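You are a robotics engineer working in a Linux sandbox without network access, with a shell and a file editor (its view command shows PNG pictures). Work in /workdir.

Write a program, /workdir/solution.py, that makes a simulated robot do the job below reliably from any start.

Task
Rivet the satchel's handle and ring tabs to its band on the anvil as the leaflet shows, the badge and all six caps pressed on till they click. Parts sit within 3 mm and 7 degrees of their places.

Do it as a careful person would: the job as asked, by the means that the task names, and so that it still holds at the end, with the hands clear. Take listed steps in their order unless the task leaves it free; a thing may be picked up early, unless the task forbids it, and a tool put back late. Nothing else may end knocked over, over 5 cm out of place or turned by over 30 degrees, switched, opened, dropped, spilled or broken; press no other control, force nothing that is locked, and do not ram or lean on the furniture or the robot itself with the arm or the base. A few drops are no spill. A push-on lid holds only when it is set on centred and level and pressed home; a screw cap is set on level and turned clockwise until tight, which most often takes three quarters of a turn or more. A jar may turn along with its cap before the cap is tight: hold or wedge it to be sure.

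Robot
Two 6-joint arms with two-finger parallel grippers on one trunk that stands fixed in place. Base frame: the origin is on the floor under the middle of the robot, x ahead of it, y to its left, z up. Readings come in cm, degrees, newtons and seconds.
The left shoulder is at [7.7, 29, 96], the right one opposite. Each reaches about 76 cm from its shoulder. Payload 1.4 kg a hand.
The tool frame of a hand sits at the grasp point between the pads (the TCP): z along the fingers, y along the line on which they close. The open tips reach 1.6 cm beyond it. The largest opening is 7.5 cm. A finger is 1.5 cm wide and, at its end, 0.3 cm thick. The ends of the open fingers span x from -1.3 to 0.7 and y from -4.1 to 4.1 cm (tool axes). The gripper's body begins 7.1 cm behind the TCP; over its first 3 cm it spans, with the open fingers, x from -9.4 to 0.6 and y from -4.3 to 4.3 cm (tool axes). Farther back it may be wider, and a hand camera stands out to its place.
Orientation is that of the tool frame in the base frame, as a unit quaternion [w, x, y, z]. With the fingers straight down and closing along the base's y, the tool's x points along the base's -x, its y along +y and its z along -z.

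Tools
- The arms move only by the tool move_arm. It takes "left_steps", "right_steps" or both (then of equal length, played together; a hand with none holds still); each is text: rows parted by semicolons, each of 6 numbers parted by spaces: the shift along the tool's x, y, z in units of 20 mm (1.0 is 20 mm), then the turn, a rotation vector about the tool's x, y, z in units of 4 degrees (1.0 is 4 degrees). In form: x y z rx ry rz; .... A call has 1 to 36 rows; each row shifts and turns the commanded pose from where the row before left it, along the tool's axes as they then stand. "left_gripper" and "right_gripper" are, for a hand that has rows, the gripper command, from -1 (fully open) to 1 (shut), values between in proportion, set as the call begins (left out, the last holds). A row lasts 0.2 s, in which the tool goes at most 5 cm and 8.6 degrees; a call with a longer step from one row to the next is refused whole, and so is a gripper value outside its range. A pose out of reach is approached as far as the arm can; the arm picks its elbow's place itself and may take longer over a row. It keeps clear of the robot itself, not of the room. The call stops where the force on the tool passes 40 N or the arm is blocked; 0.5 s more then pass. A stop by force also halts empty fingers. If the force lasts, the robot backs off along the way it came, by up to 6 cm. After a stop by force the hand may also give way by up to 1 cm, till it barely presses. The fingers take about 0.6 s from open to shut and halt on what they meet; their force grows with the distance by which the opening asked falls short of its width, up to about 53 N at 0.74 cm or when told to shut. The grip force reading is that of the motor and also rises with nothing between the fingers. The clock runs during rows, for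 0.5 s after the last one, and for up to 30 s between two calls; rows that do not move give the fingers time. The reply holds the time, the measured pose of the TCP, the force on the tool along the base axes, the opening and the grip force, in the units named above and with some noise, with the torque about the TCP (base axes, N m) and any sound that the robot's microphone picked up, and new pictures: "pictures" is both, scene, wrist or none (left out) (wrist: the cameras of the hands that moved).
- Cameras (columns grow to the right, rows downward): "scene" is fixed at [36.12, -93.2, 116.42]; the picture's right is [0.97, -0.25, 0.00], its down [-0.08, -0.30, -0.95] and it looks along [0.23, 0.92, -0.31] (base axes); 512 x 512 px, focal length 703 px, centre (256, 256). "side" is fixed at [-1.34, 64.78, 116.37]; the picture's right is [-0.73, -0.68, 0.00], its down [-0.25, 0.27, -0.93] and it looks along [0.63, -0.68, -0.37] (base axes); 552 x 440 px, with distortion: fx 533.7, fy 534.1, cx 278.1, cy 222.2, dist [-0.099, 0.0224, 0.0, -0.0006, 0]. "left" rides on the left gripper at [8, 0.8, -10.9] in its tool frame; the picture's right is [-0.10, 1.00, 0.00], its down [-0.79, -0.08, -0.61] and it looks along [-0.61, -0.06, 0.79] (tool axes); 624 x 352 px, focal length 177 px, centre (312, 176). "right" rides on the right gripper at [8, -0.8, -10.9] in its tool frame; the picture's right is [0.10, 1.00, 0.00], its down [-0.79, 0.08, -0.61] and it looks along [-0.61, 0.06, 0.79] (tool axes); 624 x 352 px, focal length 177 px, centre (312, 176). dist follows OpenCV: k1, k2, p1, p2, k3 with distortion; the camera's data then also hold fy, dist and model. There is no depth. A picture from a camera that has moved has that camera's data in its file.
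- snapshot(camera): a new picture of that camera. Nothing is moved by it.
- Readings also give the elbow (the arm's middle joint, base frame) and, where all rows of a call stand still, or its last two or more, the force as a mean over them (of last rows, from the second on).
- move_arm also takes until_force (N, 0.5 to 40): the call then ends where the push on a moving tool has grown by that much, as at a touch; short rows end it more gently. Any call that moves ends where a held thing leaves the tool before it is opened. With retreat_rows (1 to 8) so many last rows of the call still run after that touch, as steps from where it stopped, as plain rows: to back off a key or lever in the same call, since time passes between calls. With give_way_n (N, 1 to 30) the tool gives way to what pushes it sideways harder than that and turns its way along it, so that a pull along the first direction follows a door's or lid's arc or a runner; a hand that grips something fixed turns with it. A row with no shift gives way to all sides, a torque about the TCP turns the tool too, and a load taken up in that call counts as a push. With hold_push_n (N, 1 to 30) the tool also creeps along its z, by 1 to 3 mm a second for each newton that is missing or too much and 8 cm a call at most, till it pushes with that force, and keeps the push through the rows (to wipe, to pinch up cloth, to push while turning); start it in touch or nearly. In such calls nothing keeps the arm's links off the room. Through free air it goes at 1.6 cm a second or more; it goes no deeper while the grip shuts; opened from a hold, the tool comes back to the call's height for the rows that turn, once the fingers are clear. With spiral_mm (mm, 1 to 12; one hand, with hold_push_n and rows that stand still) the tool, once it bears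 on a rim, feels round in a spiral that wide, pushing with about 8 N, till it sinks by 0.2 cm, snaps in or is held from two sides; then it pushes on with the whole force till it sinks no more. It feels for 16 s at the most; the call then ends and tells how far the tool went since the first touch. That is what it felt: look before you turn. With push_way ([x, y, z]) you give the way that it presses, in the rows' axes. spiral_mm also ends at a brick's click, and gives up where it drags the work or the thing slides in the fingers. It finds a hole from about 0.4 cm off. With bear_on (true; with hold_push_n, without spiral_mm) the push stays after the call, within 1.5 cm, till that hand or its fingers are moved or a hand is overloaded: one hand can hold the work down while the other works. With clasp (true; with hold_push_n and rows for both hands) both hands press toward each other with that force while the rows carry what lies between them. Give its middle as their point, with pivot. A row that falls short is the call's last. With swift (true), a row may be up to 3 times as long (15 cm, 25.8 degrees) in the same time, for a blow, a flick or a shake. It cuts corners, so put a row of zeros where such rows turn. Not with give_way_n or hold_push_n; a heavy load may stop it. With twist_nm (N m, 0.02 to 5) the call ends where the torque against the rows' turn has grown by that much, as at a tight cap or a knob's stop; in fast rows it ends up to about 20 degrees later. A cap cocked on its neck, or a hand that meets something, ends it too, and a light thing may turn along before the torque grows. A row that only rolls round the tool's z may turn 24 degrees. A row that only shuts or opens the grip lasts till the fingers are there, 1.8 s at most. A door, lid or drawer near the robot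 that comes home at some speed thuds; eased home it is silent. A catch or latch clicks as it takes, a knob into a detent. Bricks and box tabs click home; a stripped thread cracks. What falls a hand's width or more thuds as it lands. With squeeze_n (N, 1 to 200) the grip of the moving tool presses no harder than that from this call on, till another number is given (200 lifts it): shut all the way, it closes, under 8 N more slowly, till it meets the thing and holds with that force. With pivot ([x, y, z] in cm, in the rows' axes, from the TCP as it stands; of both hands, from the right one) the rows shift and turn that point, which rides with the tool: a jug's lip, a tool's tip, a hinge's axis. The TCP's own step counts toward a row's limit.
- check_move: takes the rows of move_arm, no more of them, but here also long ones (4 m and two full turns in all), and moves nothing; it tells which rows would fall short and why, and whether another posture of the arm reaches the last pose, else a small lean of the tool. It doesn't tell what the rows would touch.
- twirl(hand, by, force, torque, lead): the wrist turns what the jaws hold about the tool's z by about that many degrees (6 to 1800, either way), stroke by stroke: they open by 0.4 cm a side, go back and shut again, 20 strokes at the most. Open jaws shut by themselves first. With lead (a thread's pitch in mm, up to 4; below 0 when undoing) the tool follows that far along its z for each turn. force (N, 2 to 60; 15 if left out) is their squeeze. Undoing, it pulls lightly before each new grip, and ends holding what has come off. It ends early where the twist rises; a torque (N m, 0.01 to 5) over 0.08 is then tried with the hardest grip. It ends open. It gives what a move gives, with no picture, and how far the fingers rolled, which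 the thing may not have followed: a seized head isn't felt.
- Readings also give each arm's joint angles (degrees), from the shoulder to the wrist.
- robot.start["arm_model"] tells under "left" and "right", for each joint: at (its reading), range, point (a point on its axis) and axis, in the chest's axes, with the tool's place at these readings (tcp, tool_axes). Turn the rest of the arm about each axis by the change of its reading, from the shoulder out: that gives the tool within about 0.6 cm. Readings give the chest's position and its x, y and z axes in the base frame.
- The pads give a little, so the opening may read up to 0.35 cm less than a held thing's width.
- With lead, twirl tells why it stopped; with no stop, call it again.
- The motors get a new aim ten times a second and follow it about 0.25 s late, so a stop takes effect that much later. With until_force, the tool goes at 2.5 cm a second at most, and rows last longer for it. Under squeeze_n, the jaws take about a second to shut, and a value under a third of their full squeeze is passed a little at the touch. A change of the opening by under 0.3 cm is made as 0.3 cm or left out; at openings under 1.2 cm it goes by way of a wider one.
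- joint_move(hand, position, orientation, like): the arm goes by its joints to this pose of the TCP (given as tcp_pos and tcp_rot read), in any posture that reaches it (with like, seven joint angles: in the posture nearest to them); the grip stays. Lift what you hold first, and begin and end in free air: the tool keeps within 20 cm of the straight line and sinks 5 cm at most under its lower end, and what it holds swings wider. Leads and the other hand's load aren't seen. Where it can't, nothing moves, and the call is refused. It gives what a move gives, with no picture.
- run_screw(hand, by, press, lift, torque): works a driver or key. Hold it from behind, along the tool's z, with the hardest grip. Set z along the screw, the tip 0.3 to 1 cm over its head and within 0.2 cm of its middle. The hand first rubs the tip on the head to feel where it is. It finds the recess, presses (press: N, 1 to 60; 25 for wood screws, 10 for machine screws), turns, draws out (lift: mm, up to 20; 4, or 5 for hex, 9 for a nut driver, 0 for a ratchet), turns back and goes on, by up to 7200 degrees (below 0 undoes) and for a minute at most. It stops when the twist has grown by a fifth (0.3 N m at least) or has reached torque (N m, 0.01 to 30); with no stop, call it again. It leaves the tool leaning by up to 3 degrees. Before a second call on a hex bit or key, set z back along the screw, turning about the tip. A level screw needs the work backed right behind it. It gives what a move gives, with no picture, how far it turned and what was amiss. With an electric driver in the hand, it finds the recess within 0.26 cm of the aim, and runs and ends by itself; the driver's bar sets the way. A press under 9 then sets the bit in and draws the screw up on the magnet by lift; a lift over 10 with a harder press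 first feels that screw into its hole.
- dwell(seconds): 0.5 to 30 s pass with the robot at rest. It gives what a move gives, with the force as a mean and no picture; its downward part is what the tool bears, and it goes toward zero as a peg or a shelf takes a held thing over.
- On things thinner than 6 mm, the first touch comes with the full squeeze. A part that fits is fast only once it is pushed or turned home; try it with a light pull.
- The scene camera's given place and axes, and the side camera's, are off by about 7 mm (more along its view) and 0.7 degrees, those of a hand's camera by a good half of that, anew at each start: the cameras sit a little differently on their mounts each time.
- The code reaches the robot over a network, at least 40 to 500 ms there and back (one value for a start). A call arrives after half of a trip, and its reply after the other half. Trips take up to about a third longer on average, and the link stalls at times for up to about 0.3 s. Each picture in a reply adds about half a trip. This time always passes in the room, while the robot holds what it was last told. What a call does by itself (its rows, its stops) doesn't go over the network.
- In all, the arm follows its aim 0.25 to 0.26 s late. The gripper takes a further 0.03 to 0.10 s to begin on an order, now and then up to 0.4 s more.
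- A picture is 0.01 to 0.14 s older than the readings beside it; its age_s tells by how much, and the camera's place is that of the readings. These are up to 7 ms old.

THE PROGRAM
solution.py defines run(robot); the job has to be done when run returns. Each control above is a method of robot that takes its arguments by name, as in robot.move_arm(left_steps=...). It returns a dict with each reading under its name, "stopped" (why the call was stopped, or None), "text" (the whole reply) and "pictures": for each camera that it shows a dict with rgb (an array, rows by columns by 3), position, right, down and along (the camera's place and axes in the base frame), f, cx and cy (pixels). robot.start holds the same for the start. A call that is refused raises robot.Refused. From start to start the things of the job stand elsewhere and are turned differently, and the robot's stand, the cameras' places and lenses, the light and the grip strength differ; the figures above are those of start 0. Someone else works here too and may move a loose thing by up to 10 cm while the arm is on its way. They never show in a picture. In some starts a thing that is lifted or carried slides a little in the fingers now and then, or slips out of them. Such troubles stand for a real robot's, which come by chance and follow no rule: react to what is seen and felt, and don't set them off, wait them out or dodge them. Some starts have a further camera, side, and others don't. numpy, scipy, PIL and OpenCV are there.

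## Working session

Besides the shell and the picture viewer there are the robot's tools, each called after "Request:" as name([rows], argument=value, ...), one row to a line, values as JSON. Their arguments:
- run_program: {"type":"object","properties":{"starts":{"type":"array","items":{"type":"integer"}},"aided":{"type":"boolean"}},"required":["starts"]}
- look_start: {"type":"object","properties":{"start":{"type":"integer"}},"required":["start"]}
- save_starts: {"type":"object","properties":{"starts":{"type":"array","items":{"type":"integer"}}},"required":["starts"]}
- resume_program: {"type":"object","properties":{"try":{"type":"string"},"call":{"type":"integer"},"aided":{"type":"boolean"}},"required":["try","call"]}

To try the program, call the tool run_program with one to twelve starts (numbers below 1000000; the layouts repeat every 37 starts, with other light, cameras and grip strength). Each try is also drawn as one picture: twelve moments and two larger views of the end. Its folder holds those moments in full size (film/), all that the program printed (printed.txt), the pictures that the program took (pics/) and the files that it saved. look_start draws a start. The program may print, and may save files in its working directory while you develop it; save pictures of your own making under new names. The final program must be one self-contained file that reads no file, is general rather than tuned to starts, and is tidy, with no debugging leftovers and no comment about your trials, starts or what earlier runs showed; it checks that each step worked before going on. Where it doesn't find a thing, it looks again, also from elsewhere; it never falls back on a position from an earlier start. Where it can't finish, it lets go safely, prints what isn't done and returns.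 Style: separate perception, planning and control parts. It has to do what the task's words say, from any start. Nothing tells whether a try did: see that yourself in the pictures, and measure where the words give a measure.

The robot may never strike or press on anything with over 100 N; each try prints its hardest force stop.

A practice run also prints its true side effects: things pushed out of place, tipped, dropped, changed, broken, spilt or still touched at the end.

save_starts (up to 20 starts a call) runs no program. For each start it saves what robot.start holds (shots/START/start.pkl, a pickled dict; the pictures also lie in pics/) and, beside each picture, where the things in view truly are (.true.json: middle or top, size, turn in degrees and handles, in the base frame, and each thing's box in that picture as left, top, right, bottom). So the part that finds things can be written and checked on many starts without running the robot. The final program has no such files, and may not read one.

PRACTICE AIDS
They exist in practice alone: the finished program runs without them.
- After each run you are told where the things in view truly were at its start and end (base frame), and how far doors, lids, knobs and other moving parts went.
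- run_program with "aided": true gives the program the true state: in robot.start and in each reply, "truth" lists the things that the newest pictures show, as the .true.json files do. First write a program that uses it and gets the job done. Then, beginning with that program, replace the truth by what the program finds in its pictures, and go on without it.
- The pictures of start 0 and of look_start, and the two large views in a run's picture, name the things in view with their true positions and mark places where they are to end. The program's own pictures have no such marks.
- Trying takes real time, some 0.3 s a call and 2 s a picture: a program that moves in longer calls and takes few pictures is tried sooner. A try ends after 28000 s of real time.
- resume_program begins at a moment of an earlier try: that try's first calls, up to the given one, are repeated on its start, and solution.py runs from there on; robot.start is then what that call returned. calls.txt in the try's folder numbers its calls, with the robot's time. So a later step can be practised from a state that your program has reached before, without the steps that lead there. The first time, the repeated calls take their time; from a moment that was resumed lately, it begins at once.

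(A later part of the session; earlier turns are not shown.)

```bash
cd /workdir && cat src/23_find.py
```

```text
def ramp(values, low, high):
    return np.clip((values - low) / (high - low), 0, 1)


# How much each pixel of a view looks like a material, from 0 to 1.
MATERIALS = {
    "light": lambda c: ramp(c("grey"), 0, 1.1),
    "gold": lambda c: ramp(c("gold"), 0.08, 0.3),
    "brown": lambda c: ramp(c("gold"), -0.04, -0.15) * ramp(c("grey"), 0.75, 0.55) * ramp(c("red"), 0.03, 0.1),
    "orange": lambda c: ramp(c("red"), 0.16, 0.22) * ramp(c("grey"), 0.45, 0.65),
    "wood": lambda c: ramp(abs(c("red") - 0.13), 0.1, 0.04) * ramp(c("gold"), -0.15, -0.05),
    "green": lambda c: ramp(c("red"), 0.0, -0.12) * ramp(c("gold"), 0.05, 0.2),
    "grey": lambda c: ramp(abs(c("red")), 0.07, 0.03) * ramp(c("grey"), 0.5, 0.75),
}


class Plan:
    """Looks down on the table: the views are laid out on a level, in cells of a fixed size."""

    def __init__(self, views, cell=0.2, low=(16, -46), high=(82, 60)):
        self.views, self.cell, self.mosaics = views, cell, {}
        self.grid = np.stack(np.meshgrid(*(np.arange(a, b, cell) for a, b in zip(low, high))), -1)

    def mosaic(self, material, height):
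        """How much each cell looks like the material; near views count most."""
        if (material, height) not in self.mosaics:
            points = np.dstack([self.grid, np.full(self.grid.shape[:2], TABLE + height)])
            total = weights = 0
            for view in self.views:
                pixels = view.project(points)
                weight = sample(view.clear, pixels, cv2.INTER_NEAREST) * norm(points - view.camera[:3, 3]) ** -3.0
                total = total + weight * sample(MATERIALS[material](view.channel), pixels)
                weights = weights + weight
            self.mosaics[material, height] = (total / np.maximum(weights, 1e-9)).astype(np.float32)
        return self.mosaics[material, height]

    def kernel(self, yaw, inside, reach):
        """A patch turned by yaw that averages over the cells where inside(along, across) holds."""
        ticks = np.arange(-int(reach / self.cell), int(reach / self.cell) + 1) * self.cell
        turned = (ticks + 1j * ticks[:, None]) * np.exp(-1j * np.radians(yaw))
        patch = inside(turned.real, turned.imag).astype(np.float32)
        return patch / patch.sum()

    def search(self, shape, level, count, known):
        """The best (score, pose) pairs for a shape that stands on this level, beside the known bodies."""
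        terms, yaws, reach = PATTERNS[shape]
        best, best_yaws = -np.inf, 0
        for yaw in yaws:
            scores = sum(weight * cv2.filter2D(self.mosaic(material, level + height), -1, self.kernel(yaw, inside, reach),
                                               borderType=cv2.BORDER_REPLICATE) for weight, material, height, inside in terms)
            best, best_yaws = np.maximum(best, scores), np.where(scores > best, yaw, best_yaws)
        taken = np.zeros(self.grid.shape[:2], np.uint8)
        for body in known:
            for piece in body.shape.solids:
                fill(taken, (apply(body.pose, piece.corners)[:, :2] - self.grid[0, 0]) / self.cell)
        best, found = best - cv2.dilate(taken, np.ones((9, 9))), []
        for _ in range(count):
            cell = np.unravel_index(best.argmax(), best.shape)
            found.append((best[cell], pose((*self.grid[cell], TABLE + level), best_yaws[cell] * Z)))
            best[norm(self.grid - self.grid[cell]) < 2.5] = -np.inf
        return found


def box(half_length, half_width, x=0.0, y=0.0):
    return lambda along, across: (abs(along - x) < half_length) & (abs(across - y) < half_width)


def rim(inner, outer):
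    return lambda along, across: box(*outer)(along, across) & ~box(*inner)(along, across)


def mirrored(inside):
    return lambda along, across: inside(abs(along), abs(across))


def round_posts(inner, outer):
    def inside(along, across):
        distance = np.hypot(abs(along[..., None] - POST_PLACES).min(-1), across)
        return (inner <= distance) & (distance < outer)
    return inside


# What each kind of thing looks like from above: its terms, each a weight, a material, a height
# and a region; the yaws at which it may stand; and how far the terms reach.
PATTERNS = {
    ANVIL: ([(1, "light", 2.6, box(13.5, 0.9)), (-2, "light", 0.8, rim((14.2, 1.3), (15, 2.9))),
             (1, "light", 0.8, rim((15.3, 3.3), (16.3, 4.3)))], np.arange(46, 135, 2), 17),
    BLOCK: ([(1, "wood", 1.2, box(5.8, 7.8)), (-1, "wood", 1.2, rim((6.3, 8.3), (8, 10)))], np.arange(0, 180, 3), 13),
    BAND: ([(1, "orange", 0.3, box(14, 1.8)), (-1, "orange", 0.3, rim((14.4, 2.2), (15.6, 3.2)))],
           np.arange(-90, 90, 2), 16),
    STRIP: ([(-1, "light", 0.15, round_posts(0, 0.25)), (1, "light", 0.15, round_posts(0.45, 1.0)),
             (0.4, "grey", 0.15, box(13, 1.2)), (-0.3, "grey", 0.15, mirrored(box(8, 0.3, 0, 1.9)))],
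            np.arange(-90, 90, 1.5), 14),
    HANDLE: ([(0.7, "brown", 0.3, mirrored(box(2.2, 1.0, 8.2))), (0.3, "brown", 4.6, box(2, 0.6)),
              (-0.7, "brown", 0.3, mirrored(lambda a, b: (a > 7) & rim((10.9, 1.5), (11.8, 2.4))(a, b)))],
             np.arange(0, 180, 3), 12.5),
    TAB: ([(0.6, "brown", 0.3, box(0.9, 0.9, 0.1)), (0.3, "gold", 2.7, box(0.2, 0.7, 1.6)),
           (0.3, "gold", 1.4, lambda a, b: box(0.2, 0.2, 1.6, 1.35)(a, abs(b))),
           (-0.6, "brown", 0.3, lambda a, b: (a < 0.8) & rim((1.2, 1.3), (1.8, 1.9))(a, b))], np.arange(0, 360, 10), 2.7),
    BADGE: ([(0.5, "green", 0.75, box(0.55, 0.25)), (0.5, "gold", 0.6, mirrored(box(0.3, 0.35, 1.4))),
             (-0.5, "gold", 0.6, rim((2.1, 1.1), (2.5, 1.7)))], np.arange(0, 180, 7.5), 3.1),
}


def refine(body, views, blockers=(), reaches=(3, 2, 1.5)):
    """Fits the body's pose to its outlines; returns the share of them that was found in place."""
    for reach in reaches:
        sightings = [trace(view, body, reach, blockers) for view in views]
        adjust(sightings, [body], tolerance=reach / 2.5)
    return match_of(sightings)


def refine_from(starts, body, views, blockers, spread, enough=0.75):
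    """Fits the body's pose from each of the starts until one matches well; keeps the best."""
    best = (-1, None)
    for start in starts:
        body.pose = start
        body.expect(spread)
        best = max(best, (refine(body, views, blockers, (4, 3, 2, 1.5, 1.5)), body.pose), key=lambda pair: pair[0])
        if best[0] > enough:
            break
    body.pose = best[1]
    return best[0]


def refind(body, views, blockers):
    """Fits the pose of a standing part anew, also if it has been nudged; returns how well that matches."""
    start, fits = body.pose, []
    spins = body.shape in ROUND and tilt_of(start) % 140 < 40
    for doubt, reaches in ((0.12, (3, 2, 1.5)), (1, (6, 4, 3, 2, 1.5))):
        body.pose = start
        body.expect((doubt, doubt, 0.02, 0, 0, 0 if spins else 4 * doubt))
        match = refine(body, views, blockers, reaches)
        match = min(match, 0.2 + least_match([trace(view, body, 1.5, blockers) for view in views], body))
        fits.append((match - 0.06 * doubt, match, body.pose, body.spread))
    _, match, body.pose, spread = max(fits, key=lambda fit: fit[0])
    body.fits = [round(float(f[1]), 2) for f in fits]  #D
    body.expect(spread)
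    return match


def slides(body, view, blockers, count=3):
    """The poses to which a held part may have slid between the fingers, by how well they suit the view."""
    pivot = pose((0.2, 0, FINGER_END - 0.5))
    turns = np.linspace(-1, 1, 21) * min(130 / body.shape.radius, 30) * (body.shape not in ROUND)
    shifts = np.array(list(itertools.product(np.arange(-12, 13) / 10, [0], np.arange(-12, 13) / 10)))
    poses = np.array([pivot @ pose(turn=turn * Y) @ inverse(pivot) @ body.pose for turn in np.unique(turns)])
    offsets = shifts @ view.eye.grip[:3, :3].T
    scores, shown = np.zeros((2, len(poses), len(shifts)))
    for look, points, _, normals in outline_samples(view, body, blockers, spacing=2 + body.shape.radius / 4):
        for k, turned_pose in enumerate(poses):
            pixels = view.pixels(apply(view.eye.grip @ turned_pose, points) + offsets[:, None])
            inside, outside = (view.values(look[0], pixels + step * normals) for step in (-1, 1))
            clear = sample(view.clear, pixels, cv2.INTER_NEAREST)
            scores[k] += np.sum(np.sqrt(ramp(contrast(look, inside, outside), 0.02, 0.3)) * clear, 1)
            shown[k] += clear.sum(1)
    scores = scores / np.maximum(shown, 0.7 * shown.max() + 1) - 0.03 * norm(shifts)
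    found = []
    for _ in range(count):
        k, j = np.unravel_index(scores.argmax(), scores.shape)
        found.append(shifted(poses[k], shifts[j]))
        scores[max(k - 2, 0):k + 3, norm(shifts - shifts[j]) < 0.35] = -np.inf
    return found


def track(body, view, blockers):
    """Fits the pose of a held part, also if it has slid; returns how well that matches."""
    spread = (0.1, 0.03, 0.06, 1, 2, 0) if body.shape in ROUND else (0.1, 0.03, 0.08, 0.5, 0.7, 0.5)
    doubt = 0.3 if body.shape in ROUND else 0.05
    fits = []
    for start in [body.pose, *slides(body, view, blockers)]:
        body.pose = start
        body.expect(spread)
        match = refine(body, [view], blockers, (3, 2, 1.5))
        fits.append((match - doubt * bool(fits), match, body.pose))
        if fits[0][1] > 1 - doubt:
            break
    _, match, body.pose = max(fits, key=lambda fit: fit[0])
    body.fits = [round(float(f[1]), 2) for f in fits]  #D
    return match


def best_views(views, place, blockers, count, radius=0.55):
    """The views that show most of a small thing at this place, and largest."""
    probes = place + radius * np.array([X, -X, Y, -Y, Z, 0 * Z])
    merits = [np.mean(view.shows(probes) & ~hidden(view, probes, blockers)) ** 3 * view.scale(place)
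              if view.shows(place) else 0 for view in views]
    return [views[i] for i in np.argsort(merits)[::-1][:count] if merits[i] > 0.3 * max(merits)]


def gold_match(body, views):
    """How well a gold body's silhouette explains the gold round it, from 1 down."""
    misfit = total = 1e-6
    bores = []
    for view in views:
        middle = apply(body.pose, body.shape.middle)
        half = int(1.25 * view.scale(middle) * norm(view.rays(view.project(middle))) + 3)
        corner = np.round(view.project(middle)) - half
        drawn = np.zeros((8 * half, 8 * half), np.uint8)
        for piece in body.shape.solids:
            fill(drawn, (view.project(apply(body.pose, piece.corners)) - corner + 0.5) * 4 - 0.5, 255)
        drawn = cv2.resize(drawn.astype(np.float32) / 255, None, None, 0.25, 0.25, cv2.INTER_AREA)
        drawn = cv2.GaussianBlur(drawn, (0, 0), 0.8)
        pixels = np.dstack(np.meshgrid(*[np.arange(2 * half)] * 2)) + corner
        usable = sample(view.clear, pixels) * (cv2.dilate(drawn, np.ones((5, 5))) > 0.02)
        gold = np.clip((view.values("gold", pixels) - 0.05) / 0.38, 0, 1)
        misfit, total = misfit + np.sum(usable * (gold - drawn) ** 2), total + np.sum(usable * drawn ** 2)
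        if body.shape is CAP and unit(view.camera[:3, 3] - body.place) @ body.pose[:3, 2] < -0.4:
            face = apply(body.pose, np.vstack([prism(circle(0.44), 0), prism(circle(0.06), 0)]))
            ring, bore = view.values("grey", view.project(face)).reshape(2, -1).mean(1)
            bores.append(0.4 * ((ring - bore) / max(ring, 0.1) - 0.12))
    return 1 - misfit / total + np.sum(bores) / len(views)


# Each way that a post or cap can rest: the turn of its axis from upright, the height of its
# origin, and the point of its axis that looks like its middle.
RESTS = [(POST, 0, 0.0, 0.45), (POST, 106, 0.53, 0.5), (CAP, 0, 0.0, 0.45), (CAP, 90, 0.6, 0.45),
         (CAP, 180, 0.95, 0.45)]


def identify(place, level, views, blockers, rests=RESTS):
    """The post or cap, resting on this level, that best explains the gold at this place."""
    best = (-np.inf, None)
    for shape, tilt, height, middle in rests:
        options = []
        for yaw in np.arange(0, 360, 22.5) if tilt % 180 else [0]:
            guess = pose(turn=yaw * Z) @ pose(turn=tilt * Y)
            guess[:3, 3] = *(place - middle * guess[:3, 2])[:2], level + height
            options.append(Body(shape, guess, (1, 1, 0.03, 0, 0, 20 * (tilt % 180 > 0))))
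        body = max(options, key=lambda option: gold_match(option, views))
        refine(body, views, blockers, (2, 1.5, 1.5))
        best = max(best, (gold_match(body, views) - 0.015 * (tilt > 0), body), key=lambda pair: pair[0])
    return best


def reidentify(body, views, blockers):
    """What a post or cap turns out to be in these views, and how well that explains them."""
    level = apply(body.pose, body.shape.corners)[:, 2].min()
    return identify(triangulate(views, np.r_[apply(body.pose, 0.45 * Z)[:2], level + 0.45]), level, views, blockers)


def level_at(place, supports):
    """The height of the top of whatever lies under this place."""
    level = TABLE
    for body in supports:
        inward = inverse(body.pose)
        for piece in body.shape.solids:
            start, end = apply(inward, [(*place[:2], TABLE + 10), (*place[:2], TABLE)])
            level = max(level, TABLE + 10 * (1 - piece.crossed(start, end[None], 0)[0]))
    return TABLE + ANVIL_PLATE if abs(level - TABLE - 0.58) < 0.05 else level


def find_rivets(views, supports, blockers, known):
    """The posts and caps that the views show besides the known ones, the surest first."""
    spots = [(view, pixel) for view in views for pixel in gold_spots(view)]
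    spots.sort(key=lambda spot: -spot[0].scale(spot[0].on_level(spot[1], TABLE)))
    found, tried = {}, [apply(body.pose, body.shape.middle) for body in known]
    for view, pixel in spots:
        if any(norm(view.project(place) - pixel) < 0.7 * view.scale(place) for place in tried):
            continue
        best = (0.17, None, None, None)
        for height in np.arange(0, 3.6, 0.4):
            level = level_at(view.on_level(pixel, TABLE + height + 0.45), supports)
            if abs(level - TABLE - height) < 0.21:
                place = view.on_level(pixel, level + 0.45)
                seeing = best_views(views, place, blockers, 6)
                golds = [other.values("gold", other.project(place)) for other in seeing]
                if len(seeing) > 1 and np.percentile(golds, 30) > best[0]:
                    best = (np.percentile(golds, 30), place, level, seeing)
        _, place, level, seeing = best
        if place is not None:
            place = triangulate(seeing, place)
            tried.append(place)
            score, body = identify(place, level, seeing, blockers)
            if score > 0.6 and all(norm(body.place - other.place) > 0.7 for other in (*found, *known)):
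                found[body] = score
    print('rivets', [(b.shape.name, b.place.round(1), round(tilt_of(b.pose)), round(float(q), 2)) for b, q in found.items()])  #D
    return sorted(found, key=found.get, reverse=True)


def triangulate(views, place):
    """Moves a place on its level to the middle of the gold that the views show round it."""
    ticks = np.linspace(-0.8, 0.8, 17)
    around = np.dstack([*np.meshgrid(ticks, ticks), np.zeros((17, 17))]).reshape(-1, 3)
    for _ in range(2):
        gold = np.mean([np.clip(view.values("gold", view.project(place + around)), 0, 0.4)
                        for view in views], 0)
        weight = np.maximum(gold - 0.5 * gold.max(), 0) + 1e-9
        place = place + weight @ around / weight.sum()
    return place
```

```bash
cd /workdir && cat src/24_scene.py src/25_scene.py src/26_survey.py
```

```text
def fit_fingers(eye, views):
    """Finds where the fingers are in the camera's axes, from their dark outlines."""
    fingers = Body(None, np.eye(4), [0.4] * 3 + [0.25] * 3)
    fingers.holder = eye
    for reach in (10, 6, 3, 2, 1.5):
        sightings = []
        for view in views:
            view.clear = np.ones_like(view.clear)
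            fingers.shape = Shape("fingers", [Piece(solid, DARK) for solid in finger_solids(view.opening)[:4]])
            sightings.append(trace(view, fingers, reach))
            sightings[-1].noise = np.where(sightings[-1].points[:, 2] > -3, sightings[-1].noise, np.inf)
        adjust(sightings, [fingers], tolerance=reach / 2.5)
    eye.grip = eye.grip @ fingers.pose
    for view in views:
        view.update()
        view.clear = view.beside_gripper()


class Scene:
    """What is known to be where: fixtures, loose parts, and the parts already in their places."""

    def __init__(self):
        self.anvil = None
        self.fixtures, self.loose, self.placed = [], [], []

    def bodies(self, *excepted):
        return [body for body in self.fixtures + self.loose + self.placed if body not in excepted]

    def standing(self, *excepted):
        return [body for body in self.bodies(*excepted) if body.holder is None]

    def supports(self):
        """The things on which a small part may lie."""
        return [self.anvil] + [body for body in self.standing() if body.shape in (BLOCK, RACK, STRIP, BAND)]

    def top(self):
        return max(apply(body.pose, body.shape.corners)[:, 2].max() for body in self.standing())

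    def count(self, *shapes):
        return sum(body.shape in shapes for body in self.loose + self.placed)

    def forget(self, body):
        for bodies in (self.loose, self.placed):
            if body in bodies:
                bodies.remove(body)

    def on_anvil(self, along=0.0, height=0.0, yaw=0.0):
        return self.anvil.pose @ pose((along, 0, ANVIL_TOP + height), yaw * Z)


class Watch:
    """The views of one approach, fitted together with everything that they show."""

    def __init__(self, scene, unsure=()):
        self.scene, self.views, self.sightings = scene, [], []
        self.free = scene.standing(scene.anvil, *unsure)
        for body in self.free:
            body.expect((0.12, 0.12, 0, 0, 0, 0 if body.shape in ROUND else 0.4))

    def add(self, view):
        blockers = self.scene.bodies()
        shown = [self.scene.anvil] + [
            body for body in self.free if body.holder is None and (
                body.shape.radius > 5 or view.shows(body.place) and view.scale(body.place) > 5.5)]
        self.views.append(view)
        for reach in (3, 2, 1.5):
            fresh = [trace(view, body, reach, blockers) for body in shown]
            fresh = [s for s in fresh if np.isfinite(s.noise).sum() > max(0.4 * len(s.points), 2)]
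            shown = [sighting.body for sighting in fresh]
            seen = [body for body in self.free if any(s.body is body for s in self.sightings + fresh)]
            adjust(self.sightings + fresh, seen, self.views, tolerance=reach / 2.5)
        self.sightings += fresh
        return view


FLAT = (1, 1, 0, 0, 0, 4)  # the spread of a thing that stands on a known level

# How many there are of each of the larger parts, and the levels on which to look for them.
LARGE_PARTS = {BAND: (1, (RACK_TOP, 0)), STRIP: (1, (RACK_TOP, 0)), HANDLE: (1, (0,)),
               BADGE: (1, (STAND_TOP, 0)), TAB: (2, (0, BLOCK_TOP))}
HOLDERS = {BAND: RACK, STRIP: RACK, BADGE: STAND, TAB: BLOCK}

# The least sum of pattern score and outline match at which a thing counts as found.
MERITS = {ANVIL: 1.0, BLOCK: 1.2, BAND: 1.3, STRIP: 1.2, HANDLE: 1.0, BADGE: 1.3, TAB: 1.1}


def find_large(plan, shape, levels, scene):
    """The thing of this shape that the plan shows best, besides the known ones; None if there is none."""
    known = [body for body in scene.loose + scene.placed if body.holder is None]
    stands = [body for body in scene.fixtures if body.shape is HOLDERS.get(shape)]
    for level in levels:
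        merits = {}
        for score, guess in plan.search(shape, level, 3, known):
            if score > 0.2 and (level == 0 or all(norm((stand.place - guess[:3, 3])[:2]) < 14 for stand in stands)):
                body = Body(shape, guess, FLAT)
                merits[body] = score + refine(body, plan.views, scene.bodies(), (4, 3, 2))
        print('  cand', shape.name, level, [(b.place[:2].round(), round(float(m), 2)) for b, m in merits.items()])  #D
        if merits and max(merits.values()) > MERITS[shape]:
            return max(merits, key=merits.get)
    return None


def find_stand(body, views, scene):
    """Adds the rack or stand on which a part was found, if it is not known yet."""
    shape, height, sides = {BADGE: (STAND, STAND_TOP, [0]), BAND: (RACK, RACK_TOP, [-3.25, 3.25])}[body.shape]
    if body.place[2] > TABLE + 1 and all(other.shape is not shape for other in scene.fixtures):
        stands = [Body(shape, body.pose @ pose((0, side, -height)), FLAT) for side in sides]
        scene.fixtures.append(max(stands, key=lambda stand: refine(stand, views, scene.bodies(), (4, 3, 2))))


def find_missing_parts(scene, plan):
    for shape, (count, levels) in LARGE_PARTS.items():
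        for _ in range(count - scene.count(shape)):
            scene.loose += filter(None, [find_large(plan, shape, levels, scene)])
    for body in scene.loose:
        if body.shape in (BADGE, BAND):
            find_stand(body, plan.views, scene)


def find_missing_rivets(scene, views):
    missing = 2 * len(POST_PLACES) - scene.count(*ROUND)
    if missing > 0:
        known = [body for body in scene.standing() if body.shape in ROUND]
        blockers = [body for body in scene.standing() if body.shape not in ROUND]
        scene.loose += find_rivets(views, scene.supports(), blockers, known)[:missing]


def calibrate_on(bodies, views, blockers, reaches, marks=(), spots=()):
    """Fits the eyes' errors, the views and the bodies together."""
    eyes = list({view.eye: 0 for view in views})
    for reach in reaches:
        outlines = [trace(view, body, reach, blockers, noise=1) for view in views for body in bodies
                    if body.shape.radius > 5 or view.shows(body.place) and view.scale(body.place) > 6]
        adjust([*spots, *outlines], [*bodies, *marks], views, eyes, tolerance=reach / 3)


def read_scene(views):
    """Calibrates the eyes on the views of a first survey, and finds the larger things on the table."""
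    scene = Scene()
    for eye in {view.eye: 0 for view in views}:
        fit_fingers(eye, [view for view in views if view.eye is eye])
    marks, spots = calibrate_on_spots(views)
    scene.anvil = find_large(Plan(views, 0.25, (22, -36), (72, 42)), ANVIL, [0], scene)
    if scene.anvil is None:
        raise Trouble("the anvil is not to be seen")
    scene.fixtures.append(scene.anvil)
    calibrate_on([scene.anvil], views, [], (3, 2, 1.5), marks, spots)
    plan = Plan(views)
    scene.fixtures += filter(None, [find_large(plan, BLOCK, [0], scene)])
    find_missing_parts(scene, plan)
    calibrate_on([body for body in scene.bodies() if body.shape.radius > 5 and body.shape is not RACK],
                 views, scene.bodies(), (2, 1.5), marks, spots)
    for body in scene.loose:
        refine(body, views, scene.bodies(), (2, 1.5))
    return scene


def recalibrate(scene, views):
    """Improves the eyes' errors with everything that has been found since the first survey."""
    bodies = [body for body in scene.bodies() if body.shape not in (RACK, STAND) and tilt_of(body.pose) < 5]
    for body in bodies:
        body.expect((1, 1, 0, 0, 0, 0 if body.shape in ROUND else 4))
    calibrate_on(bodies, views, scene.bodies(), (2, 1.5))


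def is_gone(body, views, scene):
    """Whether the views show that a loose part is not where it is thought to be."""
    middle, others = apply(body.pose, body.shape.middle), scene.standing(body)
    seeing = [view for view in best_views(views, middle, others, 4) if view.scale(middle) > 6]
    if not seeing:
        return False
    if body.shape in ROUND:
        return reidentify(body, seeing, others)[0] < 0.45
    return refind(body, seeing, others) < 0.5


def take_stock(scene, views):
    """Forgets the loose parts that the views show to be gone, and looks for all that are missing."""
    if not views:
        return
    print('gone', [(b.shape.name, b.place) for b in scene.loose if is_gone(b, views, scene)])  #D
    scene.loose = [body for body in scene.loose if not is_gone(body, views, scene)]
    find_missing_parts(scene, Plan(views))
    find_missing_rivets(scene, views)


# How far a part that was put in its place may be from there: across, up and tilted.
LEEWAY = {POST: (0.25, 0.3, 7), CAP: (0.25, 0.2, 14), BADGE: (0.16, 0.2, 12), TAB: (0.25, 0.25, 6),
          STRIP: (0.3, 0.3, 5), BAND: (0.3, 0.3, 5), HANDLE: (0.3, 0.3, 5)}
YAW_LEEWAY = 4.5


def measure(body, home, views, blockers):
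    """Fits the pose of a part that should be at home; tells whether it is there at all."""
    tilt = {POST: 15, CAP: 10, BADGE: 10, TAB: 5}.get(body.shape, 3)
    spread = (0.3, 0.3, 0.1 if body.shape is POST else 0.3, tilt, tilt, 0 if body.shape in ROUND else tilt)
    match = refine_from([shifted(home, height * Z) for height in (0, 0.5, 1.0)], body, views, blockers, spread, 0.6)
    body.match = match  #D
    return match > 0.4


def sits_well(body, home, ends):
    """Whether a part is near enough to its home, also at these ends of it."""
    across, up, tilt = LEEWAY[body.shape]
    misses = apply(body.pose, ends) - apply(home, ends)
    return (norm(misses[:, :2]).max() < across and misses[:, 2].max() < up and tilt_of(body.pose) < tilt
            and (body.shape in ROUND or abs(twist_between(home, body.pose)[5]) < YAW_LEEWAY))


def measure_level(body, home, views, blockers):
    """Fits the pose of a part that is known to have the height and tilt of its home; returns the match."""
    body.pose = levelled(body.pose, home)
    body.expect((0.2, 0.2, 0, 0, 0, 0 if body.shape in ROUND else 2))
    return refine(body, views, blockers, (2, 1.5))
```

```bash
cd /workdir && cat src/30_plan.py
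```

```text
# =============================================================================================
# Planning
# =============================================================================================

TIP_CORNERS = np.array([-0.52, 0.7])  # the x of the two corners of a finger's tip
LOOKING = 5.0  # the opening of a hand that only looks
ALL_ROUND = range(0, 360, 15)

# The places from which the right hand surveys the table, each with its yaw, tilt and lean; the
# left hand takes their mirror images.
TOUR = [((30, -20, 96), 20, 0, 0), ((40, -10, 92), 10, 0, 0), ((48, -13, 89), 20, 14, 0), ((42, -10, 87), 70, 5, 0),
        ((43, -28, 88), 75, 5, 0), ((36, -18, 90), 30, 0, 24), ((36, -16, 89), 20, 0, -24), ((38, -17, 88), -45, 0, 0),
        ((26, -12, 88), 0, -8, 0), ((28, -30, 88), -10, 0, 0)]
PARKED = ((24, -42, 98), -20, 0, 0)


def station(eye, place, yaw, tilt, lean):
    """A pose that is given for the right hand, for this eye's hand."""
    side = eye.kinematics.sign
    return pointing(np.multiply(place, (1, side, 1)), yaw * side, tilt, lean * side)


class Slot:
    """The place of one part: along the anvil, above its top, and the slots on whose parts it is
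    centred. The badge and the caps stand proud of their places until they are pressed."""

    def __init__(self, shape, along, height, yaws, anchors=()):
        self.shape, self.along, self.yaws, self.anchors = shape, along, yaws, anchors
        self.proud = {BADGE: PIN_LENGTH, CAP: 0.26}.get(shape, 0)
        self.height = height + self.proud
        self.ends = np.outer((-1, 1), X) * {STRIP: 12.1, BAND: 12.1, HANDLE: 9.6, BADGE: 1.1}.get(shape, 0)
        self.part, self.done = None, False

    def __str__(self):
        return "the %s at %.1f cm from the anvil's middle" % (self.shape.name, self.along)

    def goals(self, scene):
        return [scene.on_anvil(self.along, self.height, yaw) for yaw in self.yaws]

    def home(self, scene, near):
        """The goal that is turned most like a given pose, centred on the anchors as they stand."""
        goal = max(self.goals(scene), key=lambda goal: goal[:3, 0] @ near[:3, 0])
        if not self.anchors:
            return goal
        offsets = np.array([slot.part.place - scene.on_anvil(slot.along)[:3, 3] for slot in self.anchors])
        levers = np.array([slot.along - self.along for slot in self.anchors])
        turn = np.degrees(levers @ offsets @ scene.anvil.pose[:3, 1] / max(levers @ levers, 1))
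        return nudged(goal, np.r_[offsets.mean(0)[:2], 0, 0, 0, turn])


def leaflet_steps():
    """The slots in the order of the leaflet; those of one list are checked together."""
    posts = [Slot(POST, along, -DIMPLE_DEPTH, ALL_ROUND) for along in POST_PLACES]
    on_band = STRIP_THICKNESS + BAND_THICKNESS
    band = Slot(BAND, 0, STRIP_THICKNESS, (0, 180), posts)
    singles = [Slot(STRIP, 0, 0, (0, 180), posts), band, Slot(BADGE, 0, on_band, (0, 180), [band]),
               Slot(TAB, POST_PLACES[5], on_band, [0], posts[5:]), Slot(TAB, POST_PLACES[0], on_band, [180], posts[:1]),
               Slot(HANDLE, 0, on_band, (0, 180), posts[1:5]),
               *(Slot(CAP, post.along, on_band + FOOT_THICKNESS, ALL_ROUND, [post]) for post in posts[::-1])]
    return [posts[:2:-1], posts[:3], *([slot] for slot in singles)]


class Grasp:
    """A pose of the fingers on a part, the width that they hold, and how far they open for it."""

    def __init__(self, fingers, width, opening, cost=0.0):
        self.fingers, self.width, self.opening, self.cost = fingers, width, opening, cost
        self.point_in_part = apply(fingers, FINGER_END * Z)


def pinch(point, yaw, tilt, pad_x, pad_height=0.0, lean=0.0):
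    """The pose of fingers that have this point of their pads at the given point."""
    return pointing(point, yaw, tilt, lean) @ pose((-pad_x, 0, pad_height - FINGER_END))


def corner_drop(pad_x, tilt):
    """How far the lowest corner of tilted fingertips is below this point of their ends."""
    return np.max((TIP_CORNERS - pad_x) * np.sin(np.radians(tilt)))


def pinch_down_to(level, along, yaw, tilt, lean=0.0):
    """The pose of fingers whose lowest corner is on this level, beside the given x."""
    pad_x = np.interp(tilt, (-15, 5), (0.0, 0.35))
    return pinch((along, 0, level + corner_drop(pad_x, tilt)), yaw, tilt, pad_x, 0, lean)


def tilt_cost(tilt):
    return ((tilt - 5) / 30) ** 2


@functools.cache
def grasps_of(shape):
    """The ways to hold a part for putting it in its place."""
    tilts = np.arange(-15, 46, 5)
    if shape is POST:
        return [Grasp(pinch_down_to(level, 0, yaw, tilt), 0.36, 1.8, cost + tilt_cost(tilt))
                for yaw in ALL_ROUND for tilt in tilts for level, cost in ((0.62, 0), (1.0, 5))]
    if shape is CAP:
        return [Grasp(pinch_down_to(0.14, 0, yaw, tilt), 1.14, 2.3, tilt_cost(tilt))
                for yaw in ALL_ROUND for tilt in tilts]
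    if shape in (STRIP, BAND):
        width = np.ptp(shape.corners[:, 1])
        return [Grasp(pinch_down_to(-0.45 - 0.03 * abs(lean), along, yaw, tilt, lean), width, width + 1.4,
                      tilt_cost(tilt) + (along / 5) ** 2 + abs(lean) / 2)
                for yaw in (0, 180) for tilt in tilts for along in np.arange(-11, 11.1) for lean in (0, -7, 7, -14, 14)]
    if shape is HANDLE:
        return [Grasp(pinch((0, 0, 4.46), yaw, tilt, 0, 0.9, lean), 1.72, 3.6, tilt_cost(tilt) + (lean / 20) ** 2)
                for yaw in (0, 180) for tilt in tilts for lean in np.arange(-45, 46, 7.5)]
    if shape is TAB:
        return ([Grasp(pinch((RING, 0, 1.7), yaw, tilt, 0.1), 0.34, 1.8, tilt_cost(tilt))
                 for yaw in (-90, 90) for tilt in tilts]
                + [Grasp(pinch_down_to(0.45, RING, yaw, tilt), 3.0, 4.4, 1 + tilt_cost(tilt))
                   for yaw in (0, 180) for tilt in tilts])
    return [Grasp(pinch_down_to(0.08, 0, yaw, tilt), width, width + 1.4, cost + tilt_cost(tilt))
            for yaws, width, cost in (((0, 180), 1.76, 0), ((-90, 90), 3.92, 3)) for yaw in yaws for tilt in tilts]


def rolling_grasps(body):
    """The ways to hold a fallen post or cap across its round head, for turning it about its y axis."""
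    middle = apply(body.pose, (0, 0, POST_HEAD / 2 if body.shape is POST else 0.42))
    rise = middle[2] - apply(body.pose, body.shape.corners)[:, 2].min() - 0.12
    grasps = []
    for yaw, tilt in itertools.product(heading(body.pose[:3, 1]) + np.array([-90, 90]), range(-27, 46, 6)):
        pad_x = np.interp(tilt, (-27, 45), (0.05, 0.3))
        pad_height = (rise - corner_drop(pad_x, tilt)) / np.cos(np.radians(tilt))
        grasps.append(Grasp(inverse(body.pose) @ pinch(middle, yaw, tilt, pad_x, pad_height), 1.12, 2.4))
    return grasps


@functools.cache
def pushes_on(shape):
    """The ways to set the fingertips on the top of a part."""
    top = shape.corners[:, 2].max() * Z
    return [Grasp(pinch(top, yaw, tilt, np.interp(tilt, (4, 16), (0.1, 0.6))), 0.3, 0.3, (tilt / 10) ** 2)
            for yaw in ALL_ROUND for tilt in range(0, 41, 4)]


def clearance(shape, placed, obstacles):
    """The least gap between a shape at a pose and the obstacles, up to 1.5 cm."""
    edges = apply(placed, shape.edges)
    gap = 1.5
    for body in obstacles:
        near = edges[norm(edges - apply(body.pose, body.shape.middle)) < body.shape.radius + 1.5]
        if len(near):
            gap = min(gap, body.shape.distance(apply(inverse(body.pose), near)),
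                      shape.distance(apply(inverse(placed) @ body.pose, body.shape.edges)))
    return gap


class Transfer:
    """One carry of a part: the hand, its grasp, and the poses at which it takes and leaves the part."""

    def __init__(self, eye, grasp, start, goal, cost):
        self.eye, self.grasp, self.start, self.goal, self.cost = eye, grasp, start, goal, cost


class Planner:
    """Chooses hands, grasps, stopovers and viewpoints that suit the arms and keep clear of things."""

    WORK_AREA = np.array([19.0, 34.0])  # how far beyond the anvil and to its left the table is free

    def __init__(self, scene, eyes):
        self.scene, self.eyes = scene, eyes

    def strain(self, eye, fingers):
        """How awkward each of these poses is for the arm; infinite where it is out of reach."""
        if fingers.ndim > 3:
            return np.array([self.strain(eye, poses) for poses in fingers])
        kinematics = eye.kinematics
        cost = 0
        for rise in (0, 2.5):
            joints = kinematics.joints(shifted(fingers, rise * Z - eye.errors[16:])) - eye.errors[:6]
            room = kinematics.margins(joints) - [5, 5, 16, 4, 4, 4]
            tight = np.maximum(1 - room / [15, 15, 40, 15, 15, 15], 0) ** 2 @ [1, 1, 2.5, 1, 1, 1]
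            near_trunk = np.sum(np.maximum((joints[..., [0, 2]] - [55, 135]) / 12, 0) ** 2, -1)
            cost = cost + np.where(room.min(-1) > 0, tight + near_trunk, np.inf)
        corners = gripper(2.0).outermost
        x, y, z = np.moveaxis(fingers[..., :3, :3] @ corners.T + fingers[..., :3, 3:], -2, 0)
        z = z - TABLE
        edge = self.scene.anvil.place[:2] + self.WORK_AREA
        cost = cost + 2 * np.maximum(x - edge[0] - 0.3 * z, 0).max(-1) + 0.2 * np.maximum(y - edge[1] - z, 0).max(-1)
        return np.where(np.all(z > np.interp(FINGER_END - corners[:, 2], (0, 6), (0.06, 0.45)), -1), cost, np.inf)

    def transfers(self, start, goals, grasps, obstacles, goal_costs=0):
        """Yields the ways to carry a part from start to one of the goals, about the best first."""
        crowdings = {}

        def crowding(fingers, opening):
            key = opening, fingers.round(2).tobytes()
            if key not in crowdings:
                gap = min(clearance(gripper(round(opening, 1)), shifted(fingers, rise * Z), obstacles) for rise in (0, 1.2))
                crowdings[key] = 6 * max(1 - gap / 0.6, 0) ** 2 + 20 * (gap < 0.02) if gap > -0.15 else np.inf
            return crowdings[key]

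        options = []
        holds = np.array([grasp.fingers for grasp in grasps])
        for eye in self.eyes:
            costs = self.strain(eye, start @ holds) + [grasp.cost for grasp in grasps]
            usable = np.flatnonzero(np.isfinite(costs))
            costs = costs[usable] + self.strain(eye, np.array(goals)[:, None] @ holds[usable]) + np.reshape(goal_costs, (-1, 1))
            options += [(costs[k, j], eye, grasps[usable[j]], goals[k]) for k, j in np.argwhere(np.isfinite(costs))]
        options.sort(key=lambda option: option[0])
        waiting = []
        for cost, eye, grasp, goal in options:
            while waiting and waiting[-1].cost <= cost:
                yield waiting.pop()
            cost += crowding(start @ grasp.fingers, grasp.opening)
            if np.isfinite(cost):
                cost += crowding(goal @ grasp.fingers, grasp.width + 0.3)
            if np.isfinite(cost):
                waiting = sorted([*waiting, Transfer(eye, grasp, start, goal, cost)], key=lambda transfer: -transfer.cost)
        yield from reversed(waiting)

    def prospects(self, starts, goals, grasps, goal_costs=0):
        """The cost of the best transfer from each of the starts, leaving obstacles aside."""
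        holds = np.array([grasp.fingers for grasp in grasps])
        return np.min([(self.strain(eye, np.array(starts)[:, None] @ holds) + [grasp.cost for grasp in grasps]
                        + (self.strain(eye, np.array(goals)[:, None] @ holds) + np.reshape(goal_costs, (-1, 1))).min(0)).min(1)
                       for eye in self.eyes], 0)

    def free_spots(self, body, count=6):
        """Places on the bare table in front of the anvil, apart from each other, with the most room round them."""
        spots = self.scene.anvil.place + [(-x, y, 0) for x in range(6, 17, 2) for y in range(-18, 19, 2)]
        others = np.vstack([apply(other.pose, other.shape.edges) for other in self.scene.standing(body)])
        room = np.array([min(norm((others - spot)[:, :2]).min(), 6) for spot in spots]) - 0.01 * norm(spots - body.place)
        chosen = []
        for _ in range(count):
            chosen.append(spots[room.argmax()])
            room[norm(spots - chosen[-1]) < 7] = -np.inf
        return chosen

    def rests(self, body, tilts=(0,), drops=(0,)):
        """Poses in which a part can be let go on the bare table, and their costs."""
        poses, costs = [], []
        others = self.scene.standing(body)
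        for spot, yaw in itertools.product(self.free_spots(body), ALL_ROUND):
            flat = pose(spot, yaw * Z)
            corners = apply(flat, body.shape.corners) - self.scene.anvil.place
            if corners[:, 0].min() > -20 and clearance(body.shape, flat, others) > 1.0:
                for tilt, drop in itertools.product(tilts, drops):
                    turn = pose(turn=tilt * Y)
                    poses.append(flat @ shifted(turn, (drop - apply(turn, body.shape.corners)[:, 2].min()) * Z))
                    costs.append(((tilt - min(tilts)) / 18) ** 2 + 3 * drop)
        return poses, costs

    def deliveries(self, body, goals):
        """Yields the ways to carry an upright part straight to one of the goals."""
        return self.transfers(body.pose, goals, grasps_of(body.shape), self.scene.standing(body))

    def stopovers(self, body, goals):
        """Yields the ways to carry a part to a place from which it gets to one of the goals more easily."""
        rests, _ = self.rests(body)
        grasps = grasps_of(body.shape)
        return self.transfers(body.pose, rests, grasps, self.scene.standing(body), self.prospects(rests, goals, grasps))

    def returns(self, body, start, grasps):
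        """Yields the ways to put a part back where it came from, or else on the bare table."""
        rests, costs = self.rests(body)
        return self.transfers(start, [body.berth, *rests], grasps, self.scene.standing(body), [-3, *costs])

    def rightings(self, body):
        """Yields the ways to turn a fallen post or cap onto its base or, if it stands on its top,
        onto its side; after them the ways to lay it where that can be done."""
        tilt, obstacles = tilt_of(body.pose), self.scene.standing(body)
        rests, costs = self.rests(body, (96, 102, 108, 114) if tilt > 140 else (0, 12, 24, 34), (0.05, 0.2, 0.35))
        spins = [Body(body.shape, body.pose @ pose(turn=spin * Z)) for spin in (range(0, 360, 30) if tilt > 170 else [0])]
        yield from heapq.merge(*(self.transfers(spun.pose, rests, rolling_grasps(spun), obstacles, costs) for spun in spins),
                               key=lambda transfer: transfer.cost)
        layings, _ = self.rests(body, [tilt], [0.05])
        grasps = rolling_grasps(body)
        yield from self.transfers(body.pose, layings, grasps, obstacles, self.prospects(layings, rests, grasps, costs))

    def in_the_way(self):
        """The loose parts that the band would cover or touch on the anvil."""
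        inward = inverse(self.scene.anvil.pose)
        return [body for body in self.scene.loose if body.shape in (CAP, TAB)
                and np.all(abs(apply(inward @ body.pose, body.shape.edges))[:, :2] < (15.5, 3.0), 1).any()]

    def sweep_places(self):
        """Places from whose near views the whole table round the anvil is seen."""
        height = 1.5 if self.scene.count(HANDLE) else 5.5
        return [self.scene.anvil.place + (x, y, height) for x, y in (
            (-12, 22), (10, 22), (10, 8), (-12, 8), (-12, -8), (10, -8), (10, -24), (-12, -24))]

    def view_poses(self, eye, place, apart_from, extra_cost):
        """Yields poses from which a camera sees a place closely, and from other sides than the given views."""
        poses = np.array([pointing(place + (4.6 - 0.02 * tilt + rise) * Z, yaw, tilt) @ pose(-beyond * np.array(
            [np.cos(np.radians(tilt)), 0, -np.sin(np.radians(tilt))]))
            for yaw in ALL_ROUND for tilt in range(0, 41, 10) for beyond in (1.5, 3.5, 6) for rise in (0, 4)])
        cameras = poses @ inverse(eye.grip)
        sights = place - cameras[:, :3, 3]
        costs = extra_cost + self.strain(eye, poses) + (norm(sights) / 9) ** 2 + 4 * unit(sights)[:, 2] ** 2
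        costs[dot(unit(sights), cameras[:, :3, 2]) < 0.82] = np.inf
        for view in apart_from:
            costs += 8 * np.maximum(unit(sights * [1, 1, 0]) @ unit((place - view.camera[:3, 3]) * [1, 1, 0]), 0) ** 2
        obstacles = self.scene.standing()
        for k in np.argsort(costs):
            if np.isfinite(costs[k]) and clearance(gripper(LOOKING), poses[k], obstacles) > 1.2:
                yield costs[k], eye, poses[k]
```

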